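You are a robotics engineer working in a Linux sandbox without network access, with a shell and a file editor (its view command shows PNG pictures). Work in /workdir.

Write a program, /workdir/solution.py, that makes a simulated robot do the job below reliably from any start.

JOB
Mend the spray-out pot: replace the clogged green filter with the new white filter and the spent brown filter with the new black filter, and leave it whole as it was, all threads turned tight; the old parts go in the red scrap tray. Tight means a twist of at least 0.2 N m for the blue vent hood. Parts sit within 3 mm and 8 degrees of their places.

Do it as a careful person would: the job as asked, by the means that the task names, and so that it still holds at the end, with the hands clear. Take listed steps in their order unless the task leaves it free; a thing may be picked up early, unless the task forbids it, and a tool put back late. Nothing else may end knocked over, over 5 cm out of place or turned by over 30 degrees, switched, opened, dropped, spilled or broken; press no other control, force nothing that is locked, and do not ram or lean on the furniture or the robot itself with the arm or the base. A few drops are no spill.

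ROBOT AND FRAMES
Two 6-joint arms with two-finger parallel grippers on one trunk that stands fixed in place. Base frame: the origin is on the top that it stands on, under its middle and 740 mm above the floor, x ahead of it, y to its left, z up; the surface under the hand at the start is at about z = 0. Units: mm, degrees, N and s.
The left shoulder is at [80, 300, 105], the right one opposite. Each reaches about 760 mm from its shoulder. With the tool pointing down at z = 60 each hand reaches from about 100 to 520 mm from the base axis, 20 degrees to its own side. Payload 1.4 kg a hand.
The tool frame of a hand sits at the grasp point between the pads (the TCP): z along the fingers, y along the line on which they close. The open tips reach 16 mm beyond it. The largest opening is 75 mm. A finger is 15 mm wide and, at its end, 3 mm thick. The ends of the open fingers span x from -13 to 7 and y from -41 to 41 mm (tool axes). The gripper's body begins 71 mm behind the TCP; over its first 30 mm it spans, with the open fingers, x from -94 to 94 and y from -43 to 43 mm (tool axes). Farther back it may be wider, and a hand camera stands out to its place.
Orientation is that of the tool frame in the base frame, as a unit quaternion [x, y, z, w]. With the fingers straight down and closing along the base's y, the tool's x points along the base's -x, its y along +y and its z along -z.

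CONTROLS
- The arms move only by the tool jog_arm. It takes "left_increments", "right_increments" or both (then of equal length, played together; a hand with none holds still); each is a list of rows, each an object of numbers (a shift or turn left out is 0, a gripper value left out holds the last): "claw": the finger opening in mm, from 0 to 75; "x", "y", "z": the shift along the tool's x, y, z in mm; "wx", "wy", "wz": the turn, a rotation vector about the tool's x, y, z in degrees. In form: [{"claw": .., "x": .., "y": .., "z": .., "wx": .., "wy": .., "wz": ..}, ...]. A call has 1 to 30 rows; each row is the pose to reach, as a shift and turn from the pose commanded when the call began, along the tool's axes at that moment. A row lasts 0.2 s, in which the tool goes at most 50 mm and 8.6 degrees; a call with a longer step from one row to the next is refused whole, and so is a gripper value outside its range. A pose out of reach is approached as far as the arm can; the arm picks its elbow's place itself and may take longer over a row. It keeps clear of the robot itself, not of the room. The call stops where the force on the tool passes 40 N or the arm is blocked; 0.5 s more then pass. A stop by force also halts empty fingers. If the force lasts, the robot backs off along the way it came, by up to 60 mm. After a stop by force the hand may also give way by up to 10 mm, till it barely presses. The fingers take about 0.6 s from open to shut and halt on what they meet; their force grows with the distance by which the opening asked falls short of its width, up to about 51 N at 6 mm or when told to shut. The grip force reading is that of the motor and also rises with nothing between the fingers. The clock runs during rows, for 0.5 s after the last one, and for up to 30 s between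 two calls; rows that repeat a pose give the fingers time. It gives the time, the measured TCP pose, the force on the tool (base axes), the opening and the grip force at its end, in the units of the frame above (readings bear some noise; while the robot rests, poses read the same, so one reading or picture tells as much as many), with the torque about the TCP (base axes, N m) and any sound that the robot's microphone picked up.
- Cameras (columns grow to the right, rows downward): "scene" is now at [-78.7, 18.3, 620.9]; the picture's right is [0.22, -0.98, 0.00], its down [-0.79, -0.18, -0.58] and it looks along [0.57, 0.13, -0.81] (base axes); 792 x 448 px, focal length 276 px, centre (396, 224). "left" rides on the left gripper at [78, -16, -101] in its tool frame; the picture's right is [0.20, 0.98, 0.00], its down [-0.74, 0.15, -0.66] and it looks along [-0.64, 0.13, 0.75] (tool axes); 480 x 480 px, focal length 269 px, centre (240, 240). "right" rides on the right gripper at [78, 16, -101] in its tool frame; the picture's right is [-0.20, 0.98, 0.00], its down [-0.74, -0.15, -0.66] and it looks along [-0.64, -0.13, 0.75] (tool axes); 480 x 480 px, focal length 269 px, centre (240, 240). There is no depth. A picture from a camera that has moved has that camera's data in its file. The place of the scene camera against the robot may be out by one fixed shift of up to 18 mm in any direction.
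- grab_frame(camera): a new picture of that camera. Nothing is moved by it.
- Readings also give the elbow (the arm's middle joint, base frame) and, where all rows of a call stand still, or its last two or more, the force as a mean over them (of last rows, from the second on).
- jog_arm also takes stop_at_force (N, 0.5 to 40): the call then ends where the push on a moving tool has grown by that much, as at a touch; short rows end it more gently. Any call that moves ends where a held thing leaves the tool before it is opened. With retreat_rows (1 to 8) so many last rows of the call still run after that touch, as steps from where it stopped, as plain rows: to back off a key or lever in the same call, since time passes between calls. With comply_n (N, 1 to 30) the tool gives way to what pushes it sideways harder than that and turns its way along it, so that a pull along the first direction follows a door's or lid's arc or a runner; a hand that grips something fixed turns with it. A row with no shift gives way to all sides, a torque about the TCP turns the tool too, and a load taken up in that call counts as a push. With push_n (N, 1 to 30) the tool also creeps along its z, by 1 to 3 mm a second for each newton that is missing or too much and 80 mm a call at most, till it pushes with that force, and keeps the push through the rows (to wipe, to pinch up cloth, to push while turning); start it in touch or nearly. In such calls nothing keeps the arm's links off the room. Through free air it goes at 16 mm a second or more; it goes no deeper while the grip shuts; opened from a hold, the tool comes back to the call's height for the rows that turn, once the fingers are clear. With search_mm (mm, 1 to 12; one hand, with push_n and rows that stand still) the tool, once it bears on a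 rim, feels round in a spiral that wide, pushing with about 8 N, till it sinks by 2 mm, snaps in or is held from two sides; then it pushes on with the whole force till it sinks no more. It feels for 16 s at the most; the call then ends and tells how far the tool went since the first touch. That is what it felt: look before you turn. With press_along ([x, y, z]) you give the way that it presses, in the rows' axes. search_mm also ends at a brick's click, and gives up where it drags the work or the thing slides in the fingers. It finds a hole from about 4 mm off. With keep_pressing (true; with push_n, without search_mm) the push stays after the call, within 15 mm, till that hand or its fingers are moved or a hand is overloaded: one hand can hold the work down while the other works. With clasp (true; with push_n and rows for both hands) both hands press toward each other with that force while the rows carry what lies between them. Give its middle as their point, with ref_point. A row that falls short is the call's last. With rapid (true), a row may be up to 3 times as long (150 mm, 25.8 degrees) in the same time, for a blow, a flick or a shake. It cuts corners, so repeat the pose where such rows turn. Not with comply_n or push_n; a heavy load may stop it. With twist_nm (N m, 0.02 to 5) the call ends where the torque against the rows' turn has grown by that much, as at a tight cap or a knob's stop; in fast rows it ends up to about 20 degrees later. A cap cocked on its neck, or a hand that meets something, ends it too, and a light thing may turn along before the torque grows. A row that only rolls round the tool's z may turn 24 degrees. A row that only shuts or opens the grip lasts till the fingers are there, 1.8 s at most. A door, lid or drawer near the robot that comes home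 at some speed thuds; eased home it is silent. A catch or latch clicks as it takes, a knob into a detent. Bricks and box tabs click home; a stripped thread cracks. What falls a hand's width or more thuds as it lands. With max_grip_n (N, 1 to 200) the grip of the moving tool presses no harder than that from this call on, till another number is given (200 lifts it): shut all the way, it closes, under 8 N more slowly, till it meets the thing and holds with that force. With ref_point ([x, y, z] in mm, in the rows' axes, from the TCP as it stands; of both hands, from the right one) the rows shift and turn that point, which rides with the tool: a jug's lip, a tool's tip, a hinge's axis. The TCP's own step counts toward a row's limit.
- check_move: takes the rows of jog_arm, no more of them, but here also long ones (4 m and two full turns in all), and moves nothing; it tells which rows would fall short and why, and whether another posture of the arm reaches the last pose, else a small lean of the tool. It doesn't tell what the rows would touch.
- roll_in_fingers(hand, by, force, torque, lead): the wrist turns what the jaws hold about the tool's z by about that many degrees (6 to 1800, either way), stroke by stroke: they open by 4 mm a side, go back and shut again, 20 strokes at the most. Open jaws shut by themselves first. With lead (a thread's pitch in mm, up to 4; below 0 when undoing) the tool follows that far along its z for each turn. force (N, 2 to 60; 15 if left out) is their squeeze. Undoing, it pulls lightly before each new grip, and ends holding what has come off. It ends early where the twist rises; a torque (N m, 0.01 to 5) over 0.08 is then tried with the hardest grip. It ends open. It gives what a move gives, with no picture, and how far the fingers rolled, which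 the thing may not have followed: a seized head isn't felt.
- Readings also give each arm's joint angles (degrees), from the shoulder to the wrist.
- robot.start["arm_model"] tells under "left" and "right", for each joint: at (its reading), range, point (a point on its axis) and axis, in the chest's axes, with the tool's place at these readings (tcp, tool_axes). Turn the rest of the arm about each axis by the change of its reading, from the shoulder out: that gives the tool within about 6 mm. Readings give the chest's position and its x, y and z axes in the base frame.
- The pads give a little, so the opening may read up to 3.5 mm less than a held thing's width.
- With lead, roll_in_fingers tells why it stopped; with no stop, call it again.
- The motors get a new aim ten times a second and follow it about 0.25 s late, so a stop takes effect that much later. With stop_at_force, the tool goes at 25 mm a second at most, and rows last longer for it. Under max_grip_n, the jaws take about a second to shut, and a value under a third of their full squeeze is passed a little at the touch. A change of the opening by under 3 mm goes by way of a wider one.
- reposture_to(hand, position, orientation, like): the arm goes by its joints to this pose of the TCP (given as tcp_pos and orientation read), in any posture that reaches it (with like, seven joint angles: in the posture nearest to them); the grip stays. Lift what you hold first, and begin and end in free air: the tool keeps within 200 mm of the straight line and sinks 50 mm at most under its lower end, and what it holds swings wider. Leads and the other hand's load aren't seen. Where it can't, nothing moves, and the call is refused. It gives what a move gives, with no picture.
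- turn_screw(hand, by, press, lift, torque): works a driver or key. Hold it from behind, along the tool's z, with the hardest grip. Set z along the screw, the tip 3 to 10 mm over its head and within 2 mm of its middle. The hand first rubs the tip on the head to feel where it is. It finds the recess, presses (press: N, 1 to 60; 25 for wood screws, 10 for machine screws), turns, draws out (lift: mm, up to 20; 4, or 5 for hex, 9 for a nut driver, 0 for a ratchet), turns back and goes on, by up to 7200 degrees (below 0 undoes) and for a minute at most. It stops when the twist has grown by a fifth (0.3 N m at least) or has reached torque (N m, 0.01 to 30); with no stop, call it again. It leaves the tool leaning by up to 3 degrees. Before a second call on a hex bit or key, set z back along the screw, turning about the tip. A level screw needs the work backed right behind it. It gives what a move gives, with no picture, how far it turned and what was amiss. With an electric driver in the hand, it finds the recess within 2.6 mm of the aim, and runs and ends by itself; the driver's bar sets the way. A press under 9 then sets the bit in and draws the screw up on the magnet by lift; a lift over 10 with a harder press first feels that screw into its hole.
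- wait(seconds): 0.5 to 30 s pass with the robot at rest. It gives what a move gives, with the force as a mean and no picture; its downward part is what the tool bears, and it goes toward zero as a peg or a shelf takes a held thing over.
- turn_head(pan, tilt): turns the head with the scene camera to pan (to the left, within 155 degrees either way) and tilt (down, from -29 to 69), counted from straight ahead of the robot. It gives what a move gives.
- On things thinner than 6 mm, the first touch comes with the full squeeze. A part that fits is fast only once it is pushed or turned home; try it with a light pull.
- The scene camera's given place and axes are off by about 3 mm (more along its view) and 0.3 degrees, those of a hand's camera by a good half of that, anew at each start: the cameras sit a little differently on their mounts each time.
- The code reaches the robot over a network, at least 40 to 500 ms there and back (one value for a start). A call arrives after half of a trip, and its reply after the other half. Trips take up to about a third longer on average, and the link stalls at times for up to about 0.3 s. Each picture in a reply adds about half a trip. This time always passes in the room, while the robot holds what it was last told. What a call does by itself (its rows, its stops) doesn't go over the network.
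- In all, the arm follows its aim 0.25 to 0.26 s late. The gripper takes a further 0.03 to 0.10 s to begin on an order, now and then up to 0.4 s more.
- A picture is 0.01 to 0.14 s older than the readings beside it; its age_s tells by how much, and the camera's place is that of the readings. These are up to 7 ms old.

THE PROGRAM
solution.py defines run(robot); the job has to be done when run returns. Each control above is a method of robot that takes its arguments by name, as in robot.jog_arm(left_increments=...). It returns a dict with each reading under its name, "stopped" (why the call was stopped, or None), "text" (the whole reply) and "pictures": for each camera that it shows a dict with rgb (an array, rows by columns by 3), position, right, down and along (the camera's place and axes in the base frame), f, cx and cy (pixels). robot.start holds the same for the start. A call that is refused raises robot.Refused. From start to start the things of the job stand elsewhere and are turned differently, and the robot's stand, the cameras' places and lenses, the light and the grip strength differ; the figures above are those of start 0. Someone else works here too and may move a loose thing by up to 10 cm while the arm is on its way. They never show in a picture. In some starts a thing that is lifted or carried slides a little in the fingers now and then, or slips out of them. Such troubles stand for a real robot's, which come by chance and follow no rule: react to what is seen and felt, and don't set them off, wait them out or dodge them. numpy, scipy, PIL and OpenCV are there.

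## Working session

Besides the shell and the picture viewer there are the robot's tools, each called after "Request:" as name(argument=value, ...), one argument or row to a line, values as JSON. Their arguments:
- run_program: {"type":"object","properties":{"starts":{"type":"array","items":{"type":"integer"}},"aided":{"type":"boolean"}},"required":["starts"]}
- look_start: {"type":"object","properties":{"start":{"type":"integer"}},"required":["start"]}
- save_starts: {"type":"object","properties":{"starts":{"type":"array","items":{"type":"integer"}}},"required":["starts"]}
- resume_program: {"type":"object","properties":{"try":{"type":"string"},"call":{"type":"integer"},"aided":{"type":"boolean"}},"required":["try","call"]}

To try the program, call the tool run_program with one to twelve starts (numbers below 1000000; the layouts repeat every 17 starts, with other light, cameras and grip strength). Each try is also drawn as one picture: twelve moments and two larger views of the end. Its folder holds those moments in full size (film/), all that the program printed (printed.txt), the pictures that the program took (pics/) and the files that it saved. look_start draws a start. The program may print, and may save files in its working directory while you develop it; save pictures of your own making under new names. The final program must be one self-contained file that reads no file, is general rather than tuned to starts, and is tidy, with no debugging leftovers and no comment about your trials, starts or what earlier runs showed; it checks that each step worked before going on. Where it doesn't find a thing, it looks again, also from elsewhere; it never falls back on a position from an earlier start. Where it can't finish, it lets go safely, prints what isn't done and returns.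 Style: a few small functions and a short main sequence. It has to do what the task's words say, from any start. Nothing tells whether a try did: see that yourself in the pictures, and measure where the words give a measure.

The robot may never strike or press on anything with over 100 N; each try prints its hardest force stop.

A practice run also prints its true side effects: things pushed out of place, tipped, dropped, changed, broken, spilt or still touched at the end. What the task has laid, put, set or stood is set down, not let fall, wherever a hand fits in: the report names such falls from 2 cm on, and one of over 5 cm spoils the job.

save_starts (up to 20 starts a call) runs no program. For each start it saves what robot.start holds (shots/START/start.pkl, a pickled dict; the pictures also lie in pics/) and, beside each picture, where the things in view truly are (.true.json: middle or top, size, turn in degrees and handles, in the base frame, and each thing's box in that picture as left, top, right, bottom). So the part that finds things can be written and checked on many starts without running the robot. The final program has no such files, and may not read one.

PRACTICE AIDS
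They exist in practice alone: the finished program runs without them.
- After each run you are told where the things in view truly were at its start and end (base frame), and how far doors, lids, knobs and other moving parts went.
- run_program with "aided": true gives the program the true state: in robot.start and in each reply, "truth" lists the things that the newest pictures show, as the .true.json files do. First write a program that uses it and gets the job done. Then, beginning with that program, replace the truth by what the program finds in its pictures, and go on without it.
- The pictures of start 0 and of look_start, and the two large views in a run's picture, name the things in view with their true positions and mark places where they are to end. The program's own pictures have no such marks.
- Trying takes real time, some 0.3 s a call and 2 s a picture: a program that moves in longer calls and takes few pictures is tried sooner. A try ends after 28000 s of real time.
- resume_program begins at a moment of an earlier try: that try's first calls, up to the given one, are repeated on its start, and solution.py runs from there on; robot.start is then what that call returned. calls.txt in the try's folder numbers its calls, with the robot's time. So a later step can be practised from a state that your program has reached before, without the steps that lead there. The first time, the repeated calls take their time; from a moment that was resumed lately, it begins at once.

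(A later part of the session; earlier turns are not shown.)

View /workdir/pics/z.png

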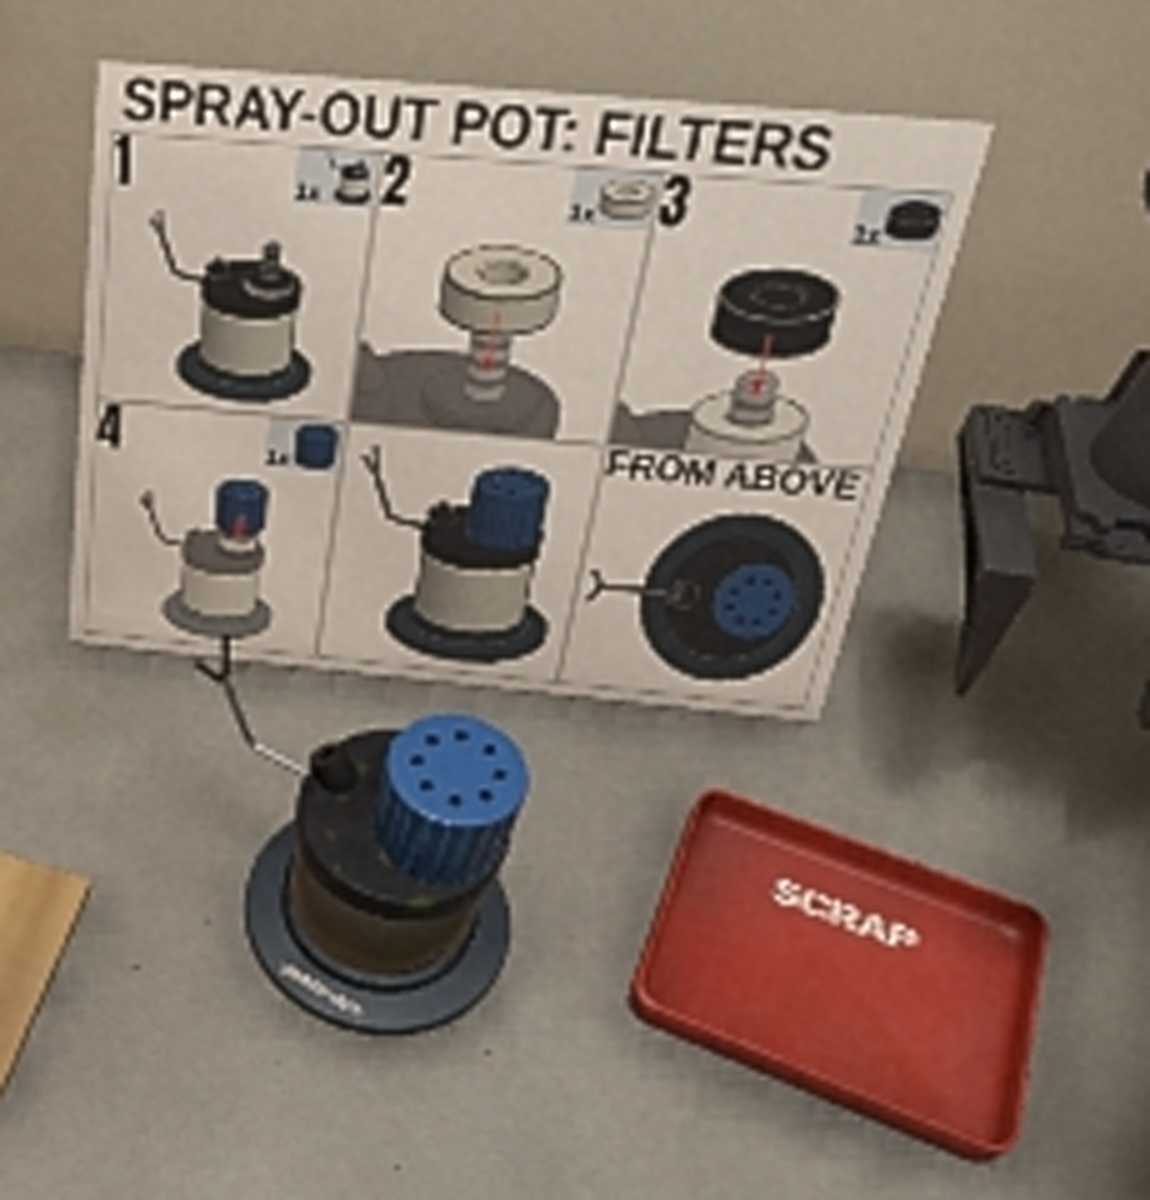

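View /workdir/pics/all0.png

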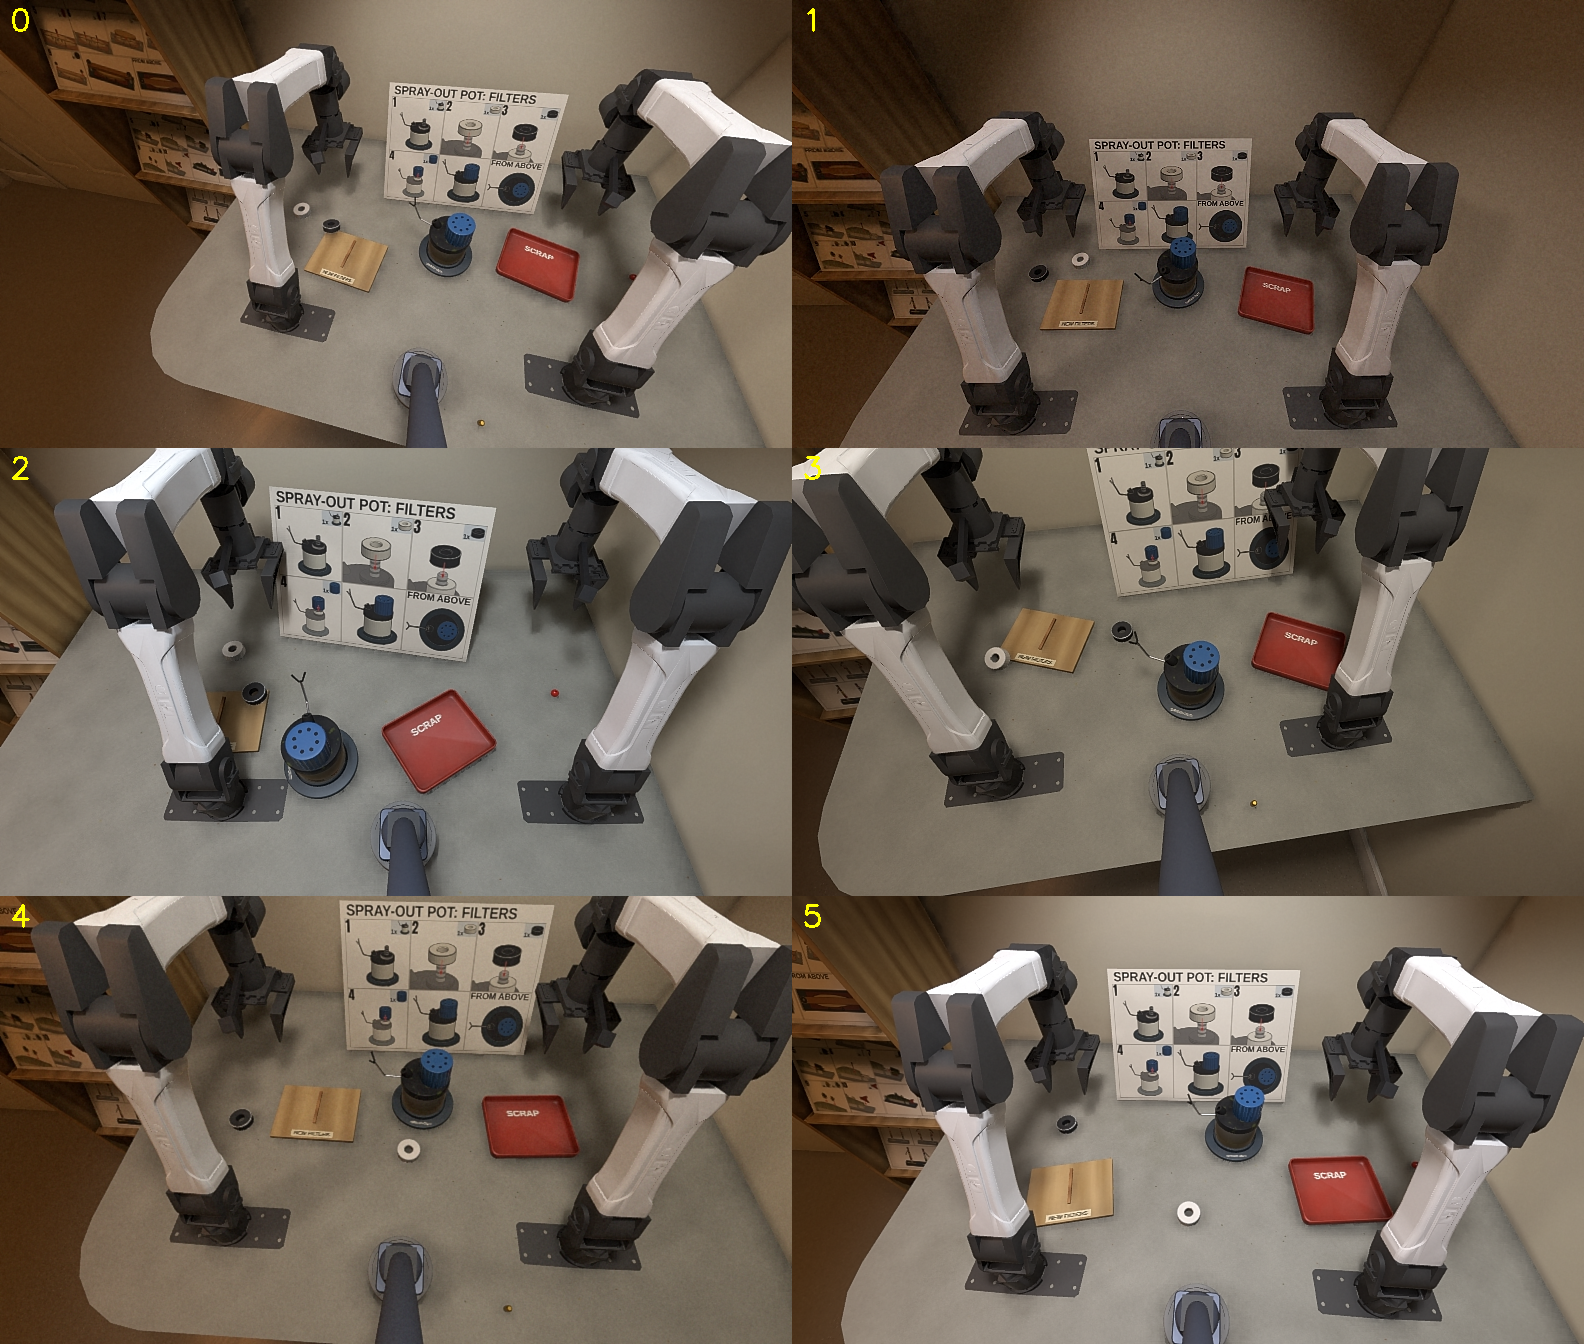

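View /workdir/pics/all1.png

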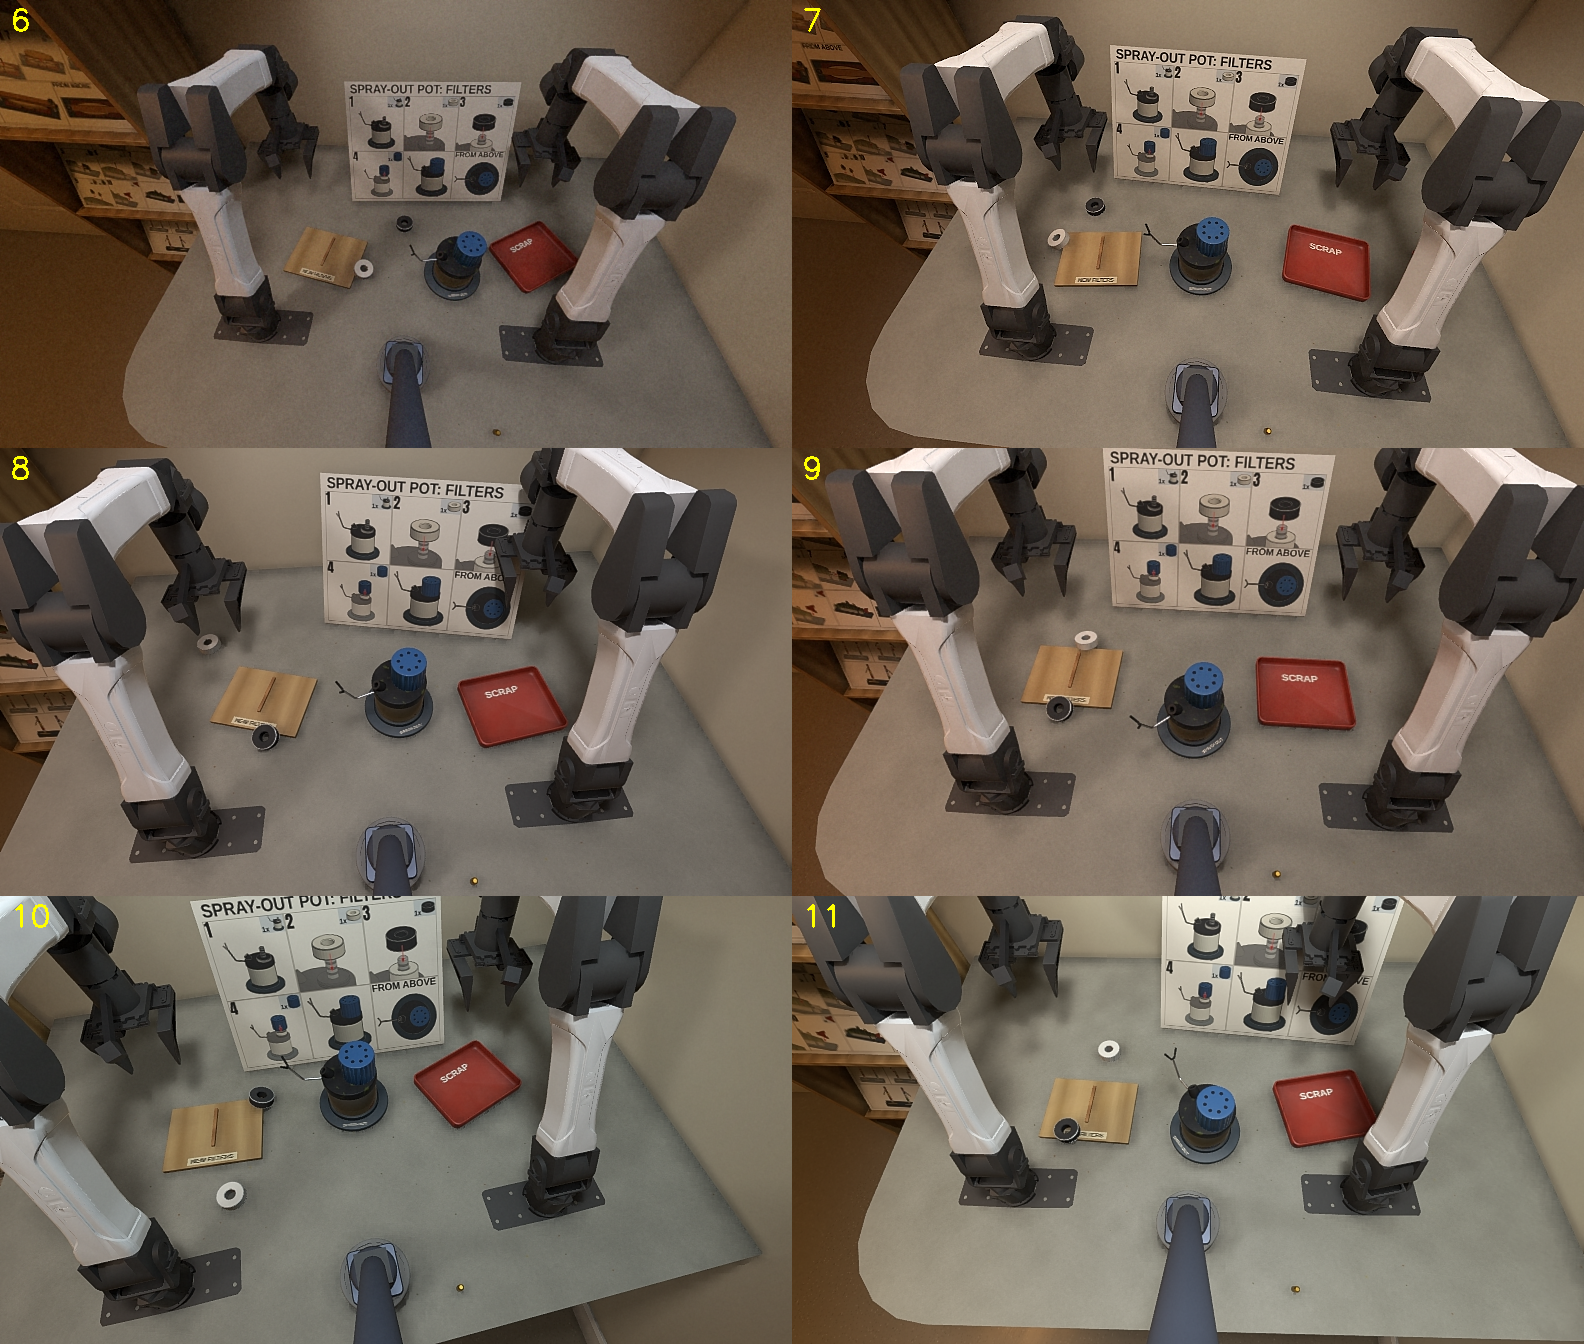

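View /workdir/pics/all2.png

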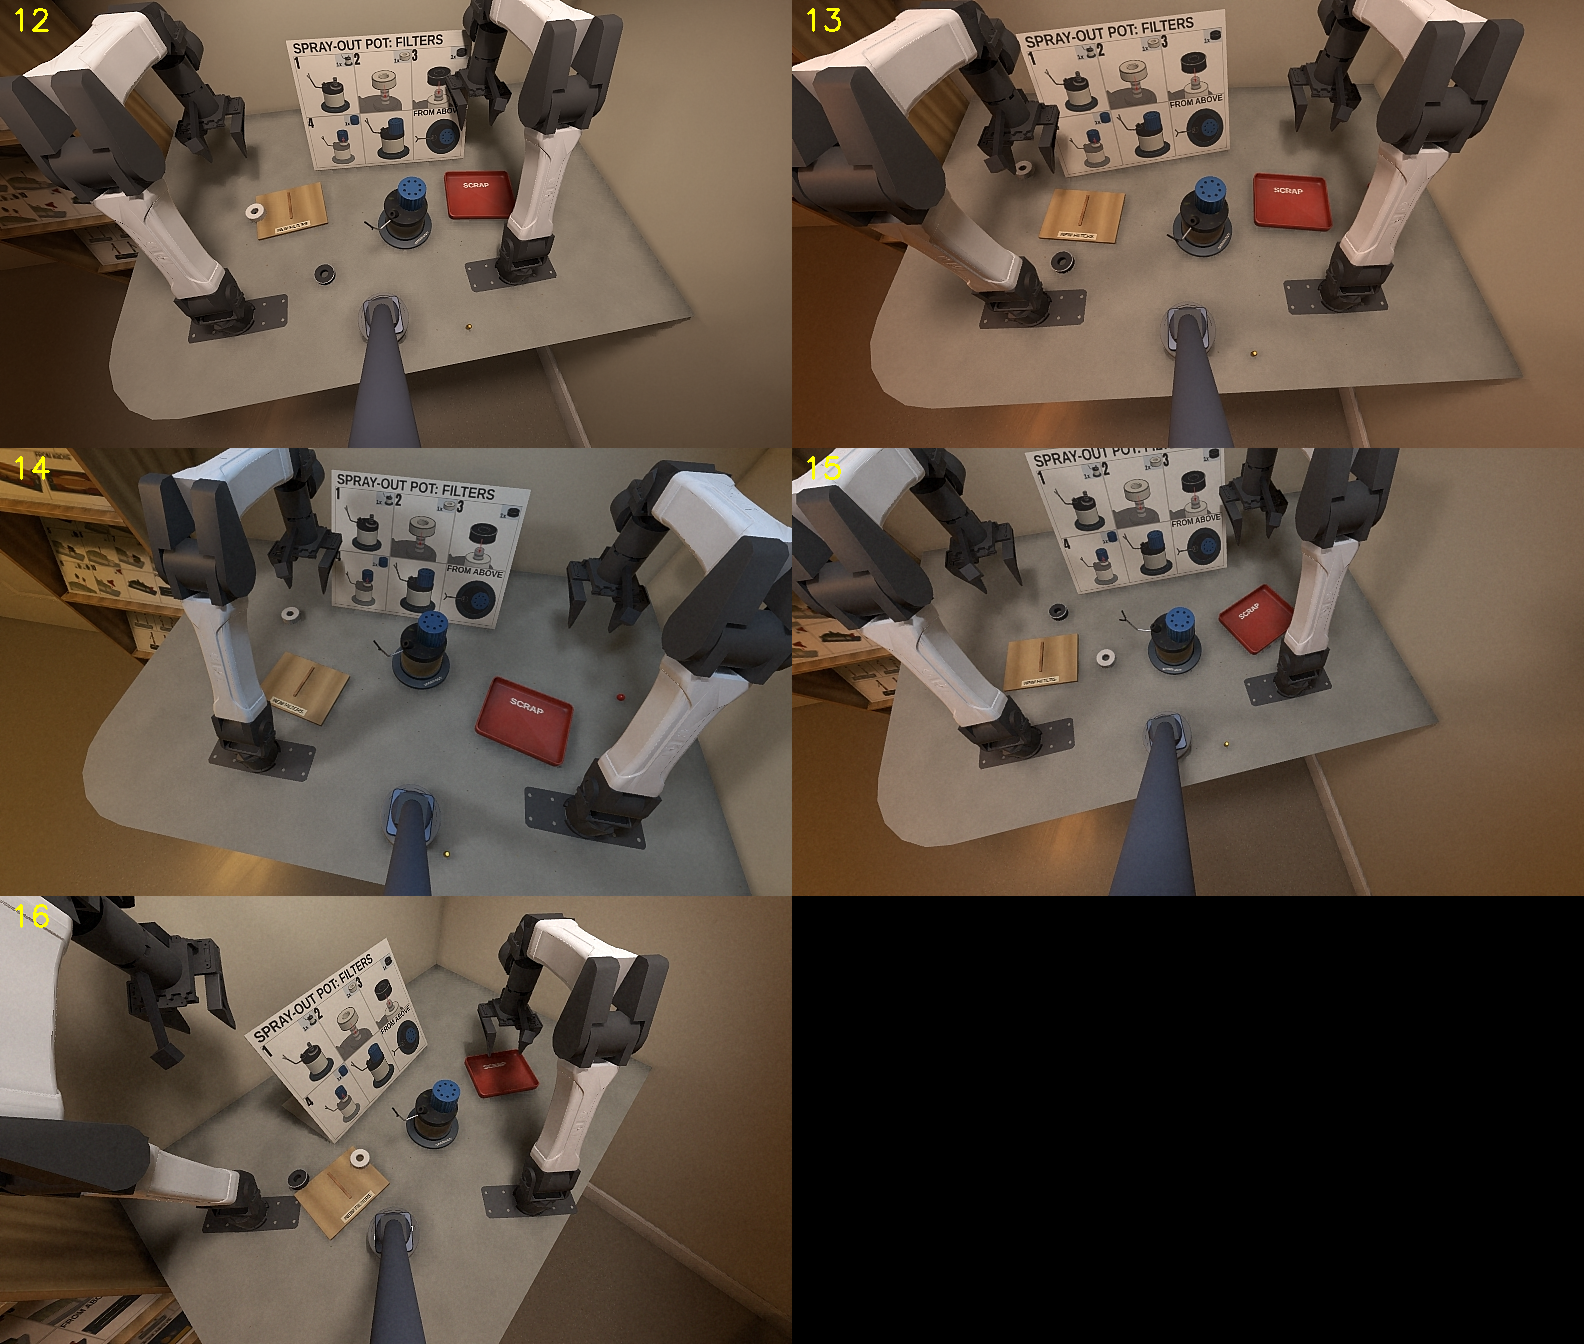

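```bash
cd /workdir; cat > kin.py <<'E'
import numpy as np
from scipy.spatial.transform import Rotation as Rot
from scipy.optimize import least_squares
class Kin:
    def __init__(s,m,chest):
        s.at=np.array(m['at']); s.rng=np.array(m['range']); s.pt=np.array(m['point'])+chest; s.ax=np.array(m['axis'])
        s.p0=np.array(m['tcp'])+chest; s.R0=np.array(m['tool_axes']).T
        s.idx=[i for i in range(7) if np.linalg.norm(s.ax[i])>.5]
    def fk(s,q):
        p,R=s.p0,s.R0
        for i in reversed(s.idx):
            r=Rot.from_rotvec(s.ax[i]/np.linalg.norm(s.ax[i])*np.radians(q[i]-s.at[i])).as_matrix()
            p=r@(p-s.pt[i])+s.pt[i]; R=r@R
        return p,R
    def ik(s,p,R,q0=None):
        q=np.array(s.at if q0 is None else q0,float)
        def f(x):
            q[s.idx]=x; a,b=s.fk(q)
            return np.r_[a-p,200*Rot.from_matrix(b@R.T).as_rotvec()]
        r=least_squares(f,q[s.idx].copy()); q[s.idx]=r.x
        return q,np.linalg.norm(r.fun)
E
python3 - <<'E'
import pickle,numpy as np
from kin import *
np.set_printoptions(precision=1,suppress=True)
s=pickle.load(open('shots/0/start.pkl','rb'))
K=Kin(s['arm_model']['right'],np.array(s['chest position']))
for lean in (0,5,10,15,20,30):
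    out=[]
    for r in (120,170,220,270,320,370,420,470,500):
        best=None
        for z in range(0,330,5):
            R=Rot.from_euler('y',180-lean,degrees=True).as_matrix()
            q,e=K.ik(np.array([60+r,-300,z]),R)
            if e<.1 and np.all(q>=K.rng[:,0]-1e-6) and np.all(q<=K.rng[:,1]+1e-6): best=z
        out.append((r,best))
    print(lean,out)
for i in (11,13,16):
    s=pickle.load(open(f'shots/{i}/start.pkl','rb'));print(s['text'])
E
```

```text
0 [(120, 155), (170, 170), (220, 180), (270, 175), (320, 160), (370, 135), (420, 90), (470, 5), (500, None)]
5 [(120, 170), (170, 185), (220, 195), (270, 195), (320, 185), (370, 160), (420, 125), (470, 60), (500, None)]
10 [(120, 180), (170, 200), (220, 215), (270, 215), (320, 205), (370, 190), (420, 155), (470, 100), (500, 45)]
15 [(120, 195), (170, 220), (220, 235), (270, 235), (320, 230), (370, 215), (420, 185), (470, 140), (500, 90)]
20 [(120, 210), (170, 235), (220, 250), (270, 260), (320, 255), (370, 240), (420, 215), (470, 170), (500, 135)]
30 [(120, 240), (170, 275), (220, 295), (270, 305), (320, 305), (370, 290), (420, 270), (470, 235), (500, 200)]
t: 0.0
left_tcp_pos: [397.9, 297.0, 131.6]
left_orientation: [-0.003, 1.0, -0.002, 0.001]
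left_wrist_force: [-0.5, -0.9, -0.8]
left_ft_torque: [0.0, -0.01, 0.02]
left_finger_gap: 75.1
left_finger_force: 0.0
left_joint angles: [0.3, 24.8, 0.0, 72.7, 82.4, 89.7, 0.6]
left_elbow: [191.0, 298.9, 345.0]
right_tcp_pos: [388.0, -219.6, 131.0]
right_orientation: [-0.003, 1.0, 0.002, 0.0]
right_wrist_force: [-0.4, 0.0, 0.4]
right_ft_torque: [-0.01, 0.0, 0.03]
right_finger_gap: 75.1
right_finger_force: 0.0
right_joint angles: [12.1, 24.5, 0.0, 73.2, 82.2, 89.8, 11.8]
right_elbow: [186.9, -272.9, 345.1]
chest position: [-0.0, -0.1, 104.9]
chest axes: [[1.0, 0.0, 0.0], [0.0, 1.0, 0.0], [0.0, 0.0, 1.0]]
head pan, tilt: [1.1, 64.1]
t: 0.0
left_tcp_pos: [307.3, 297.5, 131.3]
left_orientation: [-0.002, 1.0, -0.002, 0.001]
left_wrist_force: [0.0, -1.1, 0.6]
left_ft_torque: [-0.03, -0.03, 0.0]
left_finger_gap: 75.0
left_finger_force: 0.0
left_joint angles: [0.3, 4.1, 0.0, 98.9, 76.9, 89.8, 0.5]
left_elbow: [98.8, 300.0, 368.0]
right_tcp_pos: [398.5, -297.2, 130.8]
right_orientation: [0.002, 1.0, 0.003, 0.001]
right_wrist_force: [-1.1, -0.5, 0.2]
right_ft_torque: [-0.03, 0.01, -0.01]
right_finger_gap: 75.0
right_finger_force: 0.0
right_joint angles: [0.2, 24.8, 0.0, 72.8, 82.2, 89.7, 0.4]
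right_elbow: [191.0, -298.9, 345.0]
chest position: [-0.1, 0.2, 104.9]
chest axes: [[1.0, 0.0, 0.0], [0.0, 1.0, 0.0], [0.0, 0.0, 1.0]]
head pan, tilt: [-2.7, 61.5]
t: 0.0
left_tcp_pos: [307.8, 298.1, 295.1]
left_orientation: [-0.002, 0.969, -0.003, 0.249]
left_wrist_force: [-1.0, 0.4, 0.0]
left_ft_torque: [0.03, -0.03, 0.02]
left_finger_gap: 75.0
left_finger_force: 0.0
left_joint angles: [0.3, -9.5, 0.0, 73.5, 87.1, 89.9, 0.6]
left_elbow: [37.0, 299.9, 364.9]
right_tcp_pos: [399.3, -297.7, 115.1]
right_orientation: [0.003, 1.0, 0.003, 0.003]
right_wrist_force: [-0.2, 0.2, -0.1]
right_ft_torque: [-0.01, 0.03, 0.01]
right_finger_gap: 75.0
right_finger_force: 0.1
right_joint angles: [0.2, 24.5, 0.0, 76.8, 78.2, 89.8, 0.5]
right_elbow: [190.1, -299.9, 345.1]
chest position: [-0.0, 0.0, 105.1]
chest axes: [[1.0, 0.0, 0.0], [0.0, 1.0, 0.0], [0.0, 0.0, 1.0]]
head pan, tilt: [-3.0, 59.5]
```

```bash
cd /workdir; cat > dev.py <<'E'
import numpy as np, pickle, os
from scipy.spatial.transform import Rotation as Rot
np.set_printoptions(precision=1,suppress=True,linewidth=200)
BASE={'left':np.array([60,300.]),'right':np.array([60,-300.])}
def orient(az,lean,roll=0):
    return (Rot.from_euler('z',az,degrees=True)*Rot.from_euler('y',180-lean,degrees=True)*Rot.from_euler('z',roll,degrees=True)).as_matrix()
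def azim(h,p): return np.degrees(np.arctan2(p[1]-BASE[h][1],p[0]-BASE[h][0]))
class Arm:
    def __init__(s,robot,h):
        s.r=robot; s.h=h; s.last=robot.start; s.p,s.R=s.meas()
    def meas(s):
        return np.array(s.last[s.h+'_tcp_pos'],float),Rot.from_quat(s.last[s.h+'_orientation']).as_matrix()
    def show(s,tag=''):
        p,R=s.meas(); L=s.last; h=s.h
        print(tag,'t',L['t'],'p',p,'err',p-s.p,'rot',Rot.from_matrix(R@s.R.T).as_rotvec(degrees=True),'F',L[h+'_wrist_force'],'T',L[h+'_ft_torque'],'gap',L[h+'_finger_gap'],L[h+'_finger_force'],'q',L[h+'_joint angles'],L['stopped'])
    def repo(s,p,R):
        s.last=s.r.reposture_to(hand=s.h,position=list(map(float,p)),orientation=list(Rot.from_matrix(R).as_quat())); s.p,s.R=np.array(p,float),R
    def rows(s,poses,claw=None):
        out=[]
        for p,R in poses:
            d=s.R.T@(p-s.p); w=Rot.from_matrix(s.R.T@R).as_rotvec(degrees=True)
            row=dict(zip(('x','y','z','wx','wy','wz'),map(float,np.r_[d,w])))
            if claw is not None: row['claw']=claw
            out.append(row)
        return out
    def go(s,p,R=None,claw=None,step=25,astep=6,hold=0,**kw):
        p=np.array(p,float); R=s.R if R is None else R
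        w=Rot.from_matrix(R@s.R.T).as_rotvec()
        n=int(min(30-hold,max(1,np.ceil(np.linalg.norm(p-s.p)/step),np.ceil(np.degrees(np.linalg.norm(w))/astep))))
        poses=[(s.p+(p-s.p)*k/n,Rot.from_rotvec(w*k/n).as_matrix()@s.R) for k in range(1,n+1)]
        poses+=poses[-1:]*hold
        s.last=s.r.jog_arm(**{s.h+'_increments':s.rows(poses,claw)},**kw); s.p,s.R=p,R
        return s.last
LOG=[]
def snap(robot,cam,tag):
    r=robot.grab_frame(camera=cam); r['tag']=tag; LOG.append(r); pickle.dump(LOG,open('log.pkl','wb')); return r
def truth(r,name):
    for t in r['truth']:
        if t['name']==name: return t
E
cat > solution.py <<'E'
import sys,os
print(os.getcwd(), os.listdir('.'), os.path.exists('/workdir/dev.py'), sys.path)
sys.path.insert(0,'/workdir')
from dev import *
def run(robot):
    print(robot.start.keys()); print(robot.start['truth'])
    A=Arm(robot,'right')
    hood=np.array(truth(robot.start,'blue vent hood')['centre'])
    az=azim('right',hood)
    A.repo([330,-250,220],orient(20,25)); A.show('repo'); print(A.last['text'])
    A.go([hood[0],hood[1],200],orient(az,20)); A.show('above'); print(A.last['text'], A.last['pictures'].keys())
    r=snap(robot,'right','above'); print(r.keys(), r['text'])
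    snap(robot,'scene','above')
    for d in ([1,0,0],[1,0,0],[1,0,0],[1,0,0],[1,0,0],[-1,0,0],[-1,0,0],[-1,0,0],[-1,0,0],[-1,0,0],[0,0,1],[0,0,1],[0,0,1],[0,0,1],[0,0,1],[0,0,-2],[0,0,-2],[0,0,-2],[0,0,-2],[0,0,-2]):
        A.go(A.p+d); A.show(str(d))
    A.go([hood[0],hood[1],175],orient(az,15)); A.show('above'); snap(robot,'right','175')
    A.last=robot.wait(seconds=2); A.show('wait')
    A.go([hood[0],hood[1],165],orient(az,5)); A.show('above'); snap(robot,'right','165')
    print(robot.check_move(right_increments=[{'z':-100}])['text'])
E
```

```text
(no output)
```

Request:
run_program(
  starts=[0],
  aided=true,
)

```text
start 0: the program ran to its end; ended at 24 s after 30 calls; force stops 0; side effects: none; picture: runs/002_start0/film.png
truly, at the start (base frame, mm): spray-out pot middle [298.0, 1.0, 71.0], turned -112.0 degrees; white filter middle [339.0, 387.0, 8.0], turned -113.0 degrees; black filter middle [302.0, 286.0, 15.0], turned -75.0 degrees; blue vent hood middle [283.0, -34.0, 121.0], turned -112.0 degrees; scrap tray top [307.0, -239.0, 4.0], turned -105.0 degrees; red scrap tray middle [307.0, -239.0, 11.0], turned -105.0 degrees; red bead middle [318.0, -458.0, 7.0], turned -89.0 degrees; filter board middle [224.0, 218.0, 7.0], turned -97.0 degrees; spray-out pot leaflet middle [545.0, -26.0, 133.0], turned -86.0 degrees
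truly, at the end (base frame, mm): spray-out pot middle [298.0, 1.0, 71.0], turned -112.0 degrees; white filter middle [339.0, 387.0, 8.0], turned -113.0 degrees; black filter middle [302.0, 286.0, 15.0], turned -75.0 degrees; blue vent hood middle [283.0, -34.0, 121.0], turned -112.0 degrees; scrap tray top [307.0, -239.0, 4.0], turned -105.0 degrees; filter board middle [224.0, 218.0, 7.0], turned -97.0 degrees; red scrap tray middle [307.0, -239.0, 11.0], turned -105.0 degrees; spray-out pot leaflet middle [545.0, -26.0, 133.0], turned -86.0 degrees; brass key peg middle [-42.0, -118.0, 11.0], turned -89.0 degrees
 0.0 q [50.1, 10.1, 0.0, 76.2, 73.7, 90.0, -0.1] None
[0, 0, 1] t 12.9 p [283.5 -33.5 201.1] err [ 0.5  0.5 -0.9] rot [ 0.1 -0.1  0.1] F [-1.0, -0.7, -2.0] T [0.01, -0.02, 0.01] gap 74.9 0.1 q [50.0, 10.1, 0.0, 75.8, 73.9, 90.0, -0.1] None
[0, 0, 1] t 13.7 p [283.8 -33.2 203.5] err [0.8 0.8 0.5] rot [ 0.3 -0.2  0.1] F [0.6, 0.2, 0.8] T [0.0, 0.04, 0.05] gap 74.9 0.2 q [50.0, 10.2, 0.0, 75.2, 74.3, 90.0, -0.1] None
[0, 0, 1] t 14.5 p [283.4 -33.2 203.5] err [ 0.4  0.8 -0.5] rot [ 0.3 -0.2  0.2] F [1.0, -0.5, 0.2] T [0.0, -0.03, 0.01] gap 74.9 0.1 q [50.1, 10.2, 0.0, 75.2, 74.3, 90.0, -0.1] None
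[0, 0, 1] t 15.2 p [283.2 -33.5 204.4] err [ 0.2  0.5 -0.6] rot [ 0.1 -0.2  0.1] F [-2.2, -2.5, -3.7] T [0.03, -0.04, 0.01] gap 74.9 0.0 q [50.0, 10.2, 0.0, 74.9, 74.6, 90.0, -0.1] None
[0, 0, -2] t 16.0 p [282.7 -34.6 202.7] err [-0.3 -0.6 -0.3] rot [-0.1  0.1  0.1] F [0.1, 1.7, 1.9] T [-0.02, 0.04, 0.02] gap 74.9 0.1 q [50.0, 10.2, 0.0, 75.4, 74.5, 90.0, -0.1] None
[0, 0, -2] t 16.8 p [282.5 -34.3 201.1] err [-0.5 -0.3  0.1] rot [-0.3  0.2  0. ] F [1.8, 2.6, 2.0] T [0.01, 0.03, -0.02] gap 74.9 0.0 q [50.1, 10.2, 0.0, 75.8, 74.3, 90.0, -0.1] None
[0, 0, -2] t 17.6 p [282.1 -34.9 197.6] err [-0.9 -0.9 -1.4] rot [-0.3  0.3  0. ] F [-0.6, -1.4, -1.5] T [-0.01, 0.02, 0.01] gap 74.9 0.1 q [50.1, 9.9, 0.0, 76.9, 73.6, 90.0, -0.1] None
[0, 0, -2] t 18.3 p [282.2 -34.8 196.2] err [-0.8 -0.8 -0.8] rot [-0.3  0.2  0. ] F [2.8, 3.4, 2.3] T [-0.01, 0.01, 0.02] gap 74.9 0.1 q [50.1, 9.7, 0.0, 77.5, 73.1, 90.0, -0.1] None
[0, 0, -2] t 19.1 p [282.1 -34.8 194.1] err [-0.9 -0.8 -0.9] rot [-0.3  0.2  0. ] F [2.7, 2.5, 1.8] T [-0.02, 0.04, 0.04] gap 74.9 0.1 q [50.0, 9.6, 0.0, 78.0, 72.6, 90.0, -0.1] None
above t 19.9 p [283.3 -34.6 174.7] err [ 0.3 -0.6 -0.3] rot [ 0.2 -0.1  0. ] F [-3.2, -4.2, -3.1] T [0.06, 0.01, -0.04] gap 74.9 0.1 q [49.9, 13.2, 0.0, 77.7, 73.8, 90.0, -0.1] None
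wait t 22.6 p [283.2 -34.5 174.7] err [ 0.2 -0.5 -0.3] rot [ 0.2 -0.1  0. ] F [-0.8, -1.9, -1.6] T [0.0, -0.01, -0.01] gap 74.9 0.2 q [49.9, 13.3, 0.0, 77.7, 73.9, 90.0, -0.1] None
above t 23.6 p [282.7 -34.6 164.6] err [-0.3 -0.6 -0.4] rot [ 0.3 -0.2  0.2] F [-3.9, -4.7, -3.5] T [0.03, -0.02, 0.04] gap 74.9 0.1 q [50.0, 23.0, 0.0, 67.1, 84.6, 89.9, -0.2] None
right hand would fall short: row 1 (row 1: joint 4 at its end (1 is at the shoulder); short by 89.0 mm and 0.0 degrees; no clear posture reaches the last pose from here; it does with the tool turned by [30.0, 3.0, 2.0] degrees about the base axes)
```

```bash
cd /workdir; ls -R runs/002_start0 | head -70; head -c 5000 runs/002_start0/printed.txt; cat runs/002_start0/calls.txt | head -8 | cut -c1-300
```

```text
runs/002_start0:
calls.txt
film
film.png
log.pkl
pics
printed.txt
solution.py

runs/002_start0/film:
00_0s.png
01_0s.png
02_4s.png
03_4s.png
04_9s.png
05_9s.png
06_14s.png
07_14s.png
08_20s.png
09_20s.png
10_24s.png
11_24s.png

runs/002_start0/pics:
000_left.json
000_left.png
000_right.json
000_right.png
000_scene.json
000_scene.png
003_right.json
003_right.png
004_scene.json
004_scene.png
029_right.json
029_right.png
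032_right.json
032_right.png
dict_keys(['stopped', 'text', 't', 'left_tcp_pos', 'left_orientation', 'left_wrist_force', 'left_ft_torque', 'left_finger_gap', 'left_finger_force', 'left_joint angles', 'left_elbow', 'right_tcp_pos', 'right_orientation', 'right_wrist_force', 'right_ft_torque', 'right_finger_gap', 'right_finger_force', 'right_joint angles', 'right_elbow', 'chest position', 'chest axes', 'head pan, tilt', 'truth', 'pictures', 'arm_model'])
[{'name': 'spray-out pot', 'centre': [298.0, 1.0, 71.0], 'size': [172.0, 132.0, 142.0], 'yaw': -112.0, 'tilt': 0, 'foot_top_z': [0.0, 142.0]}, {'name': 'white filter', 'centre': [339.0, 387.0, 8.0], 'size': [45.0, 45.0, 16.0], 'yaw': -113.0, 'tilt': 0, 'foot_top_z': [0.0, 16.0]}, {'name': 'black filter', 'centre': [302.0, 286.0, 15.0], 'size': [45.0, 45.0, 16.0], 'yaw': -75.0, 'tilt': 21, 'foot_top_z': [-2.0, 32.0]}, {'name': 'blue vent hood', 'centre': [283.0, -34.0, 121.0], 'size': [58.0, 58.0, 46.0], 'yaw': -112.0, 'tilt': 0, 'foot_top_z': [98.0, 144.0]}, {'name': 'scrap tray', 'top': [307.0, -239.0, 4.0], 'size': [164.0, 134.0], 'yaw': -105.0}, {'name': 'red scrap tray', 'centre': [307.0, -239.0, 11.0], 'size': [170.0, 140.0, 22.0], 'yaw': -105.0, 'tilt': 0, 'foot_top_z': [0.0, 22.0]}, {'name': 'red bead', 'centre': [318.0, -458.0, 7.0], 'size': [16.0, 16.0, 15.0], 'yaw': -89.0, 'tilt': 0, 'foot_top_z': [0.0, 15.0]}, {'name': 'filter board', 'centre': [224.0, 218.0, 7.0], 'size': [170.0, 130.0, 14.0], 'yaw': -97.0, 'tilt': 0, 'foot_top_z': [0.0, 14.0]}, {'name': 'spray-out pot leaflet', 'centre': [545.0, -26.0, 133.0], 'size': [420.0, 193.0, 265.0], 'yaw': -86.0, 'tilt': 0, 'foot_top_z': [0.0, 265.0]}]
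repo t 1.2 p [ 330.  -250.3  219.8] err [ 0.  -0.3 -0.2] rot [-0.1  0.5 -0.1] F [2.8, 0.1, 2.7] T [0.0, -0.01, 0.03] gap 74.9 0.0 q [9.3, -8.7, 0.0, 91.3, 73.2, 85.6, -9.6] None
t: 1.2
left_tcp_pos: [399.6, 297.0, 120.7]
left_orientation: [-0.001, 1.0, -0.003, 0.003]
left_wrist_force: [1.5, -0.6, 0.1]
left_ft_torque: [0.02, 0.0, 0.01]
left_finger_gap: 74.9
left_finger_force: 0.2
left_joint angles: [0.3, 24.6, 0.0, 75.4, 79.6, 89.7, 0.4]
left_elbow: [190.1, 299.2, 344.9]
right_tcp_pos: [330.0, -250.3, 219.8]
right_orientation: [-0.169, 0.962, 0.037, 0.209]
right_wrist_force: [2.8, 0.1, 2.7]
right_ft_torque: [0.0, -0.01, 0.03]
right_finger_gap: 74.9
right_finger_force: 0.0
right_joint angles: [9.3, -8.7, 0.0, 91.3, 73.2, 85.6, -9.6]
right_elbow: [39.9, -303.0, 365.8]
chest position: [-0.1, 0.0, 104.9]
chest axes: [[1.0, -0.0001, 0.0], [0.0001, 1.0, 0.0], [0.0, 0.0, 1.0]]
head pan, tilt: [12.6, 54.3]
above t 3.6 p [282.8 -33.5 200.3] err [-0.2  0.5  0.3] rot [ 0.2 -0.1  0.2] F [-2.7, -3.3, -2.8] T [0.06, 0.01, 0.0] gap 74.9 0.1 q [50.1, 9.7, 0.0, 76.6, 73.4, 90.0, -0.1] None
t: 3.6
left_tcp_pos: [399.6, 297.1, 120.7]
left_orientation: [-0.002, 1.0, -0.003, 0.003]
left_wrist_force: [0.9, 0.8, 0.6]
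left_ft_torque: [-0.01, 0.01, -0.01]
left_finger_gap: 74.9
left_finger_force: 0.1
left_joint angles: [0.3, 24.7, 0.0, 75.4, 79.6, 89.7, 0.4]
left_elbow: [190.1, 299.2, 344.9]
right_tcp_pos: [282.8, -33.5, 200.3]
right_orientation: [-0.418, 0.891, 0.075, 0.159]
right_wrist_force: [-2.7, -3.3, -2.8]
right_ft_torque: [0.06, 0.01, 0.0]
right_finger_gap: 74.9
right_finger_force: 0.1
right_joint angles: [50.1, 9.7, 0.0, 76.6, 73.4, 90.0, -0.1]
right_elbow: [101.0, -250.0, 365.0]
right joints allow a turn about the tool's z of: [120.0, -120.0]
chest position: [-0.1, 0.0, 104.9]
chest axes: [[1.0, 0.0, 0.0], [0.0, 1.0, 0.0], [0.0, 0.0, 1.0]]
head pan, tilt: [12.6, 54.3] dict_keys([])
dict_keys(['stopped', 'text', 'taken', 'truth', 'pictures', 'tag']) taken
[1, 0, 0] t 4.5 p [283.9 -33.  200.7] err [-0.1  1.   0.7] rot [ 0.3 -0.2  0.1] F [-2.7, -2.5, -2.1] T [0.05, -0.02, 0.0] gap 74.9 0.1 q [50.0, 10.0, 0.0, 76.2, 73.5, 90.0, -0.1] None
[1, 0, 0] t 5.3 p [285.2 -33.6 201. ] err [0.2 0.4 1. ] rot [ 0.2 -0.2 -0.1] F [-2.2, -1.7, -2.6] T [0.03, -0.01, -0.03] gap 74.9 0.0 q [49.8, 10.1, 0.0, 76.0, 73.6, 90.0, -0.1] None
[1, 0, 0] t 6.1 p [286.  -33.9 200.1] err [0.  0.1 0.1] rot [ 0.2 -0.1 -0.2] F [-3.7, -2.0, -2.1] T [0.05, 0.01, -0.02] gap 74.9 0.2 q [49.7, 10.3, 0.0, 75.9, 73.6, 90.0, -0.2] None
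[1, 0, 0] t 6.8 p [287.1 -34.  200.6] err [0.1 0.  0.6] rot [ 0.2 -0.2 -0.3] F [-3.0, -3.2, -2.5] T [0.06, 0.0, -0.06] gap 74.9 0.1 q [49.5, 10.4, 0.0, 75.7, 73.6, 90.0, -0.2] None
[1, 0, 0] t 7.6 p [288.5 -33.7 200.8] err [0.5 0.3 0.8] rot [ 0.1 -0.3 -0.3] F [-2.3, -2.4, -2.6] T [0.02, -0.02, -0.04] gap 74.9 0.0 q [49.4, 10.6, 0.0, 75.5, 73.7, 90.0, -0.3] 1 1.2 s reposture_to
2 3.6 s jog_arm
3 3.6 s grab_frame
4 3.7 s grab_frame
5 4.5 s jog_arm
6 5.3 s jog_arm
7 6.1 s jog_arm
8 6.8 s jog_arm
```

```bash
cd /workdir; cat > tile.py <<'E'
import sys,cv2,numpy as np
# tile.py out ncols scale files...
out,nc,sc=sys.argv[1],int(sys.argv[2]),float(sys.argv[3])
ims=[]
for f in sys.argv[4:]:
    crop=None
    if ':' in f: f,c=f.split(':'); crop=list(map(int,c.split(',')))
    im=cv2.imread(f)
    if crop: im=im[crop[1]:crop[3],crop[0]:crop[2]]
    im=cv2.resize(im,None,fx=sc,fy=sc,interpolation=cv2.INTER_CUBIC if sc>1 else cv2.INTER_AREA)
    cv2.putText(im,'/'.join(f.split('/')[-3:]).replace('pics/','')[:-4],(4,14),0,.45,(0,255,255),1); ims.append(im)
H=max(i.shape[0] for i in ims);W=max(i.shape[1] for i in ims)
ims=[np.pad(i,((0,H-i.shape[0]),(0,W-i.shape[1]),(0,0))) for i in ims]
while len(ims)%nc: ims.append(ims[0]*0)
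cv2.imwrite(out,np.vstack([np.hstack(ims[k:k+nc]) for k in range(0,len(ims),nc)]))
E
cd runs/002_start0/pics; python3 /workdir/tile.py /workdir/pics/z.png 2 1.5 003_right.png 029_right.png 032_right.png 004_scene.png:300,0,780,448
```

```text
(no output)
```

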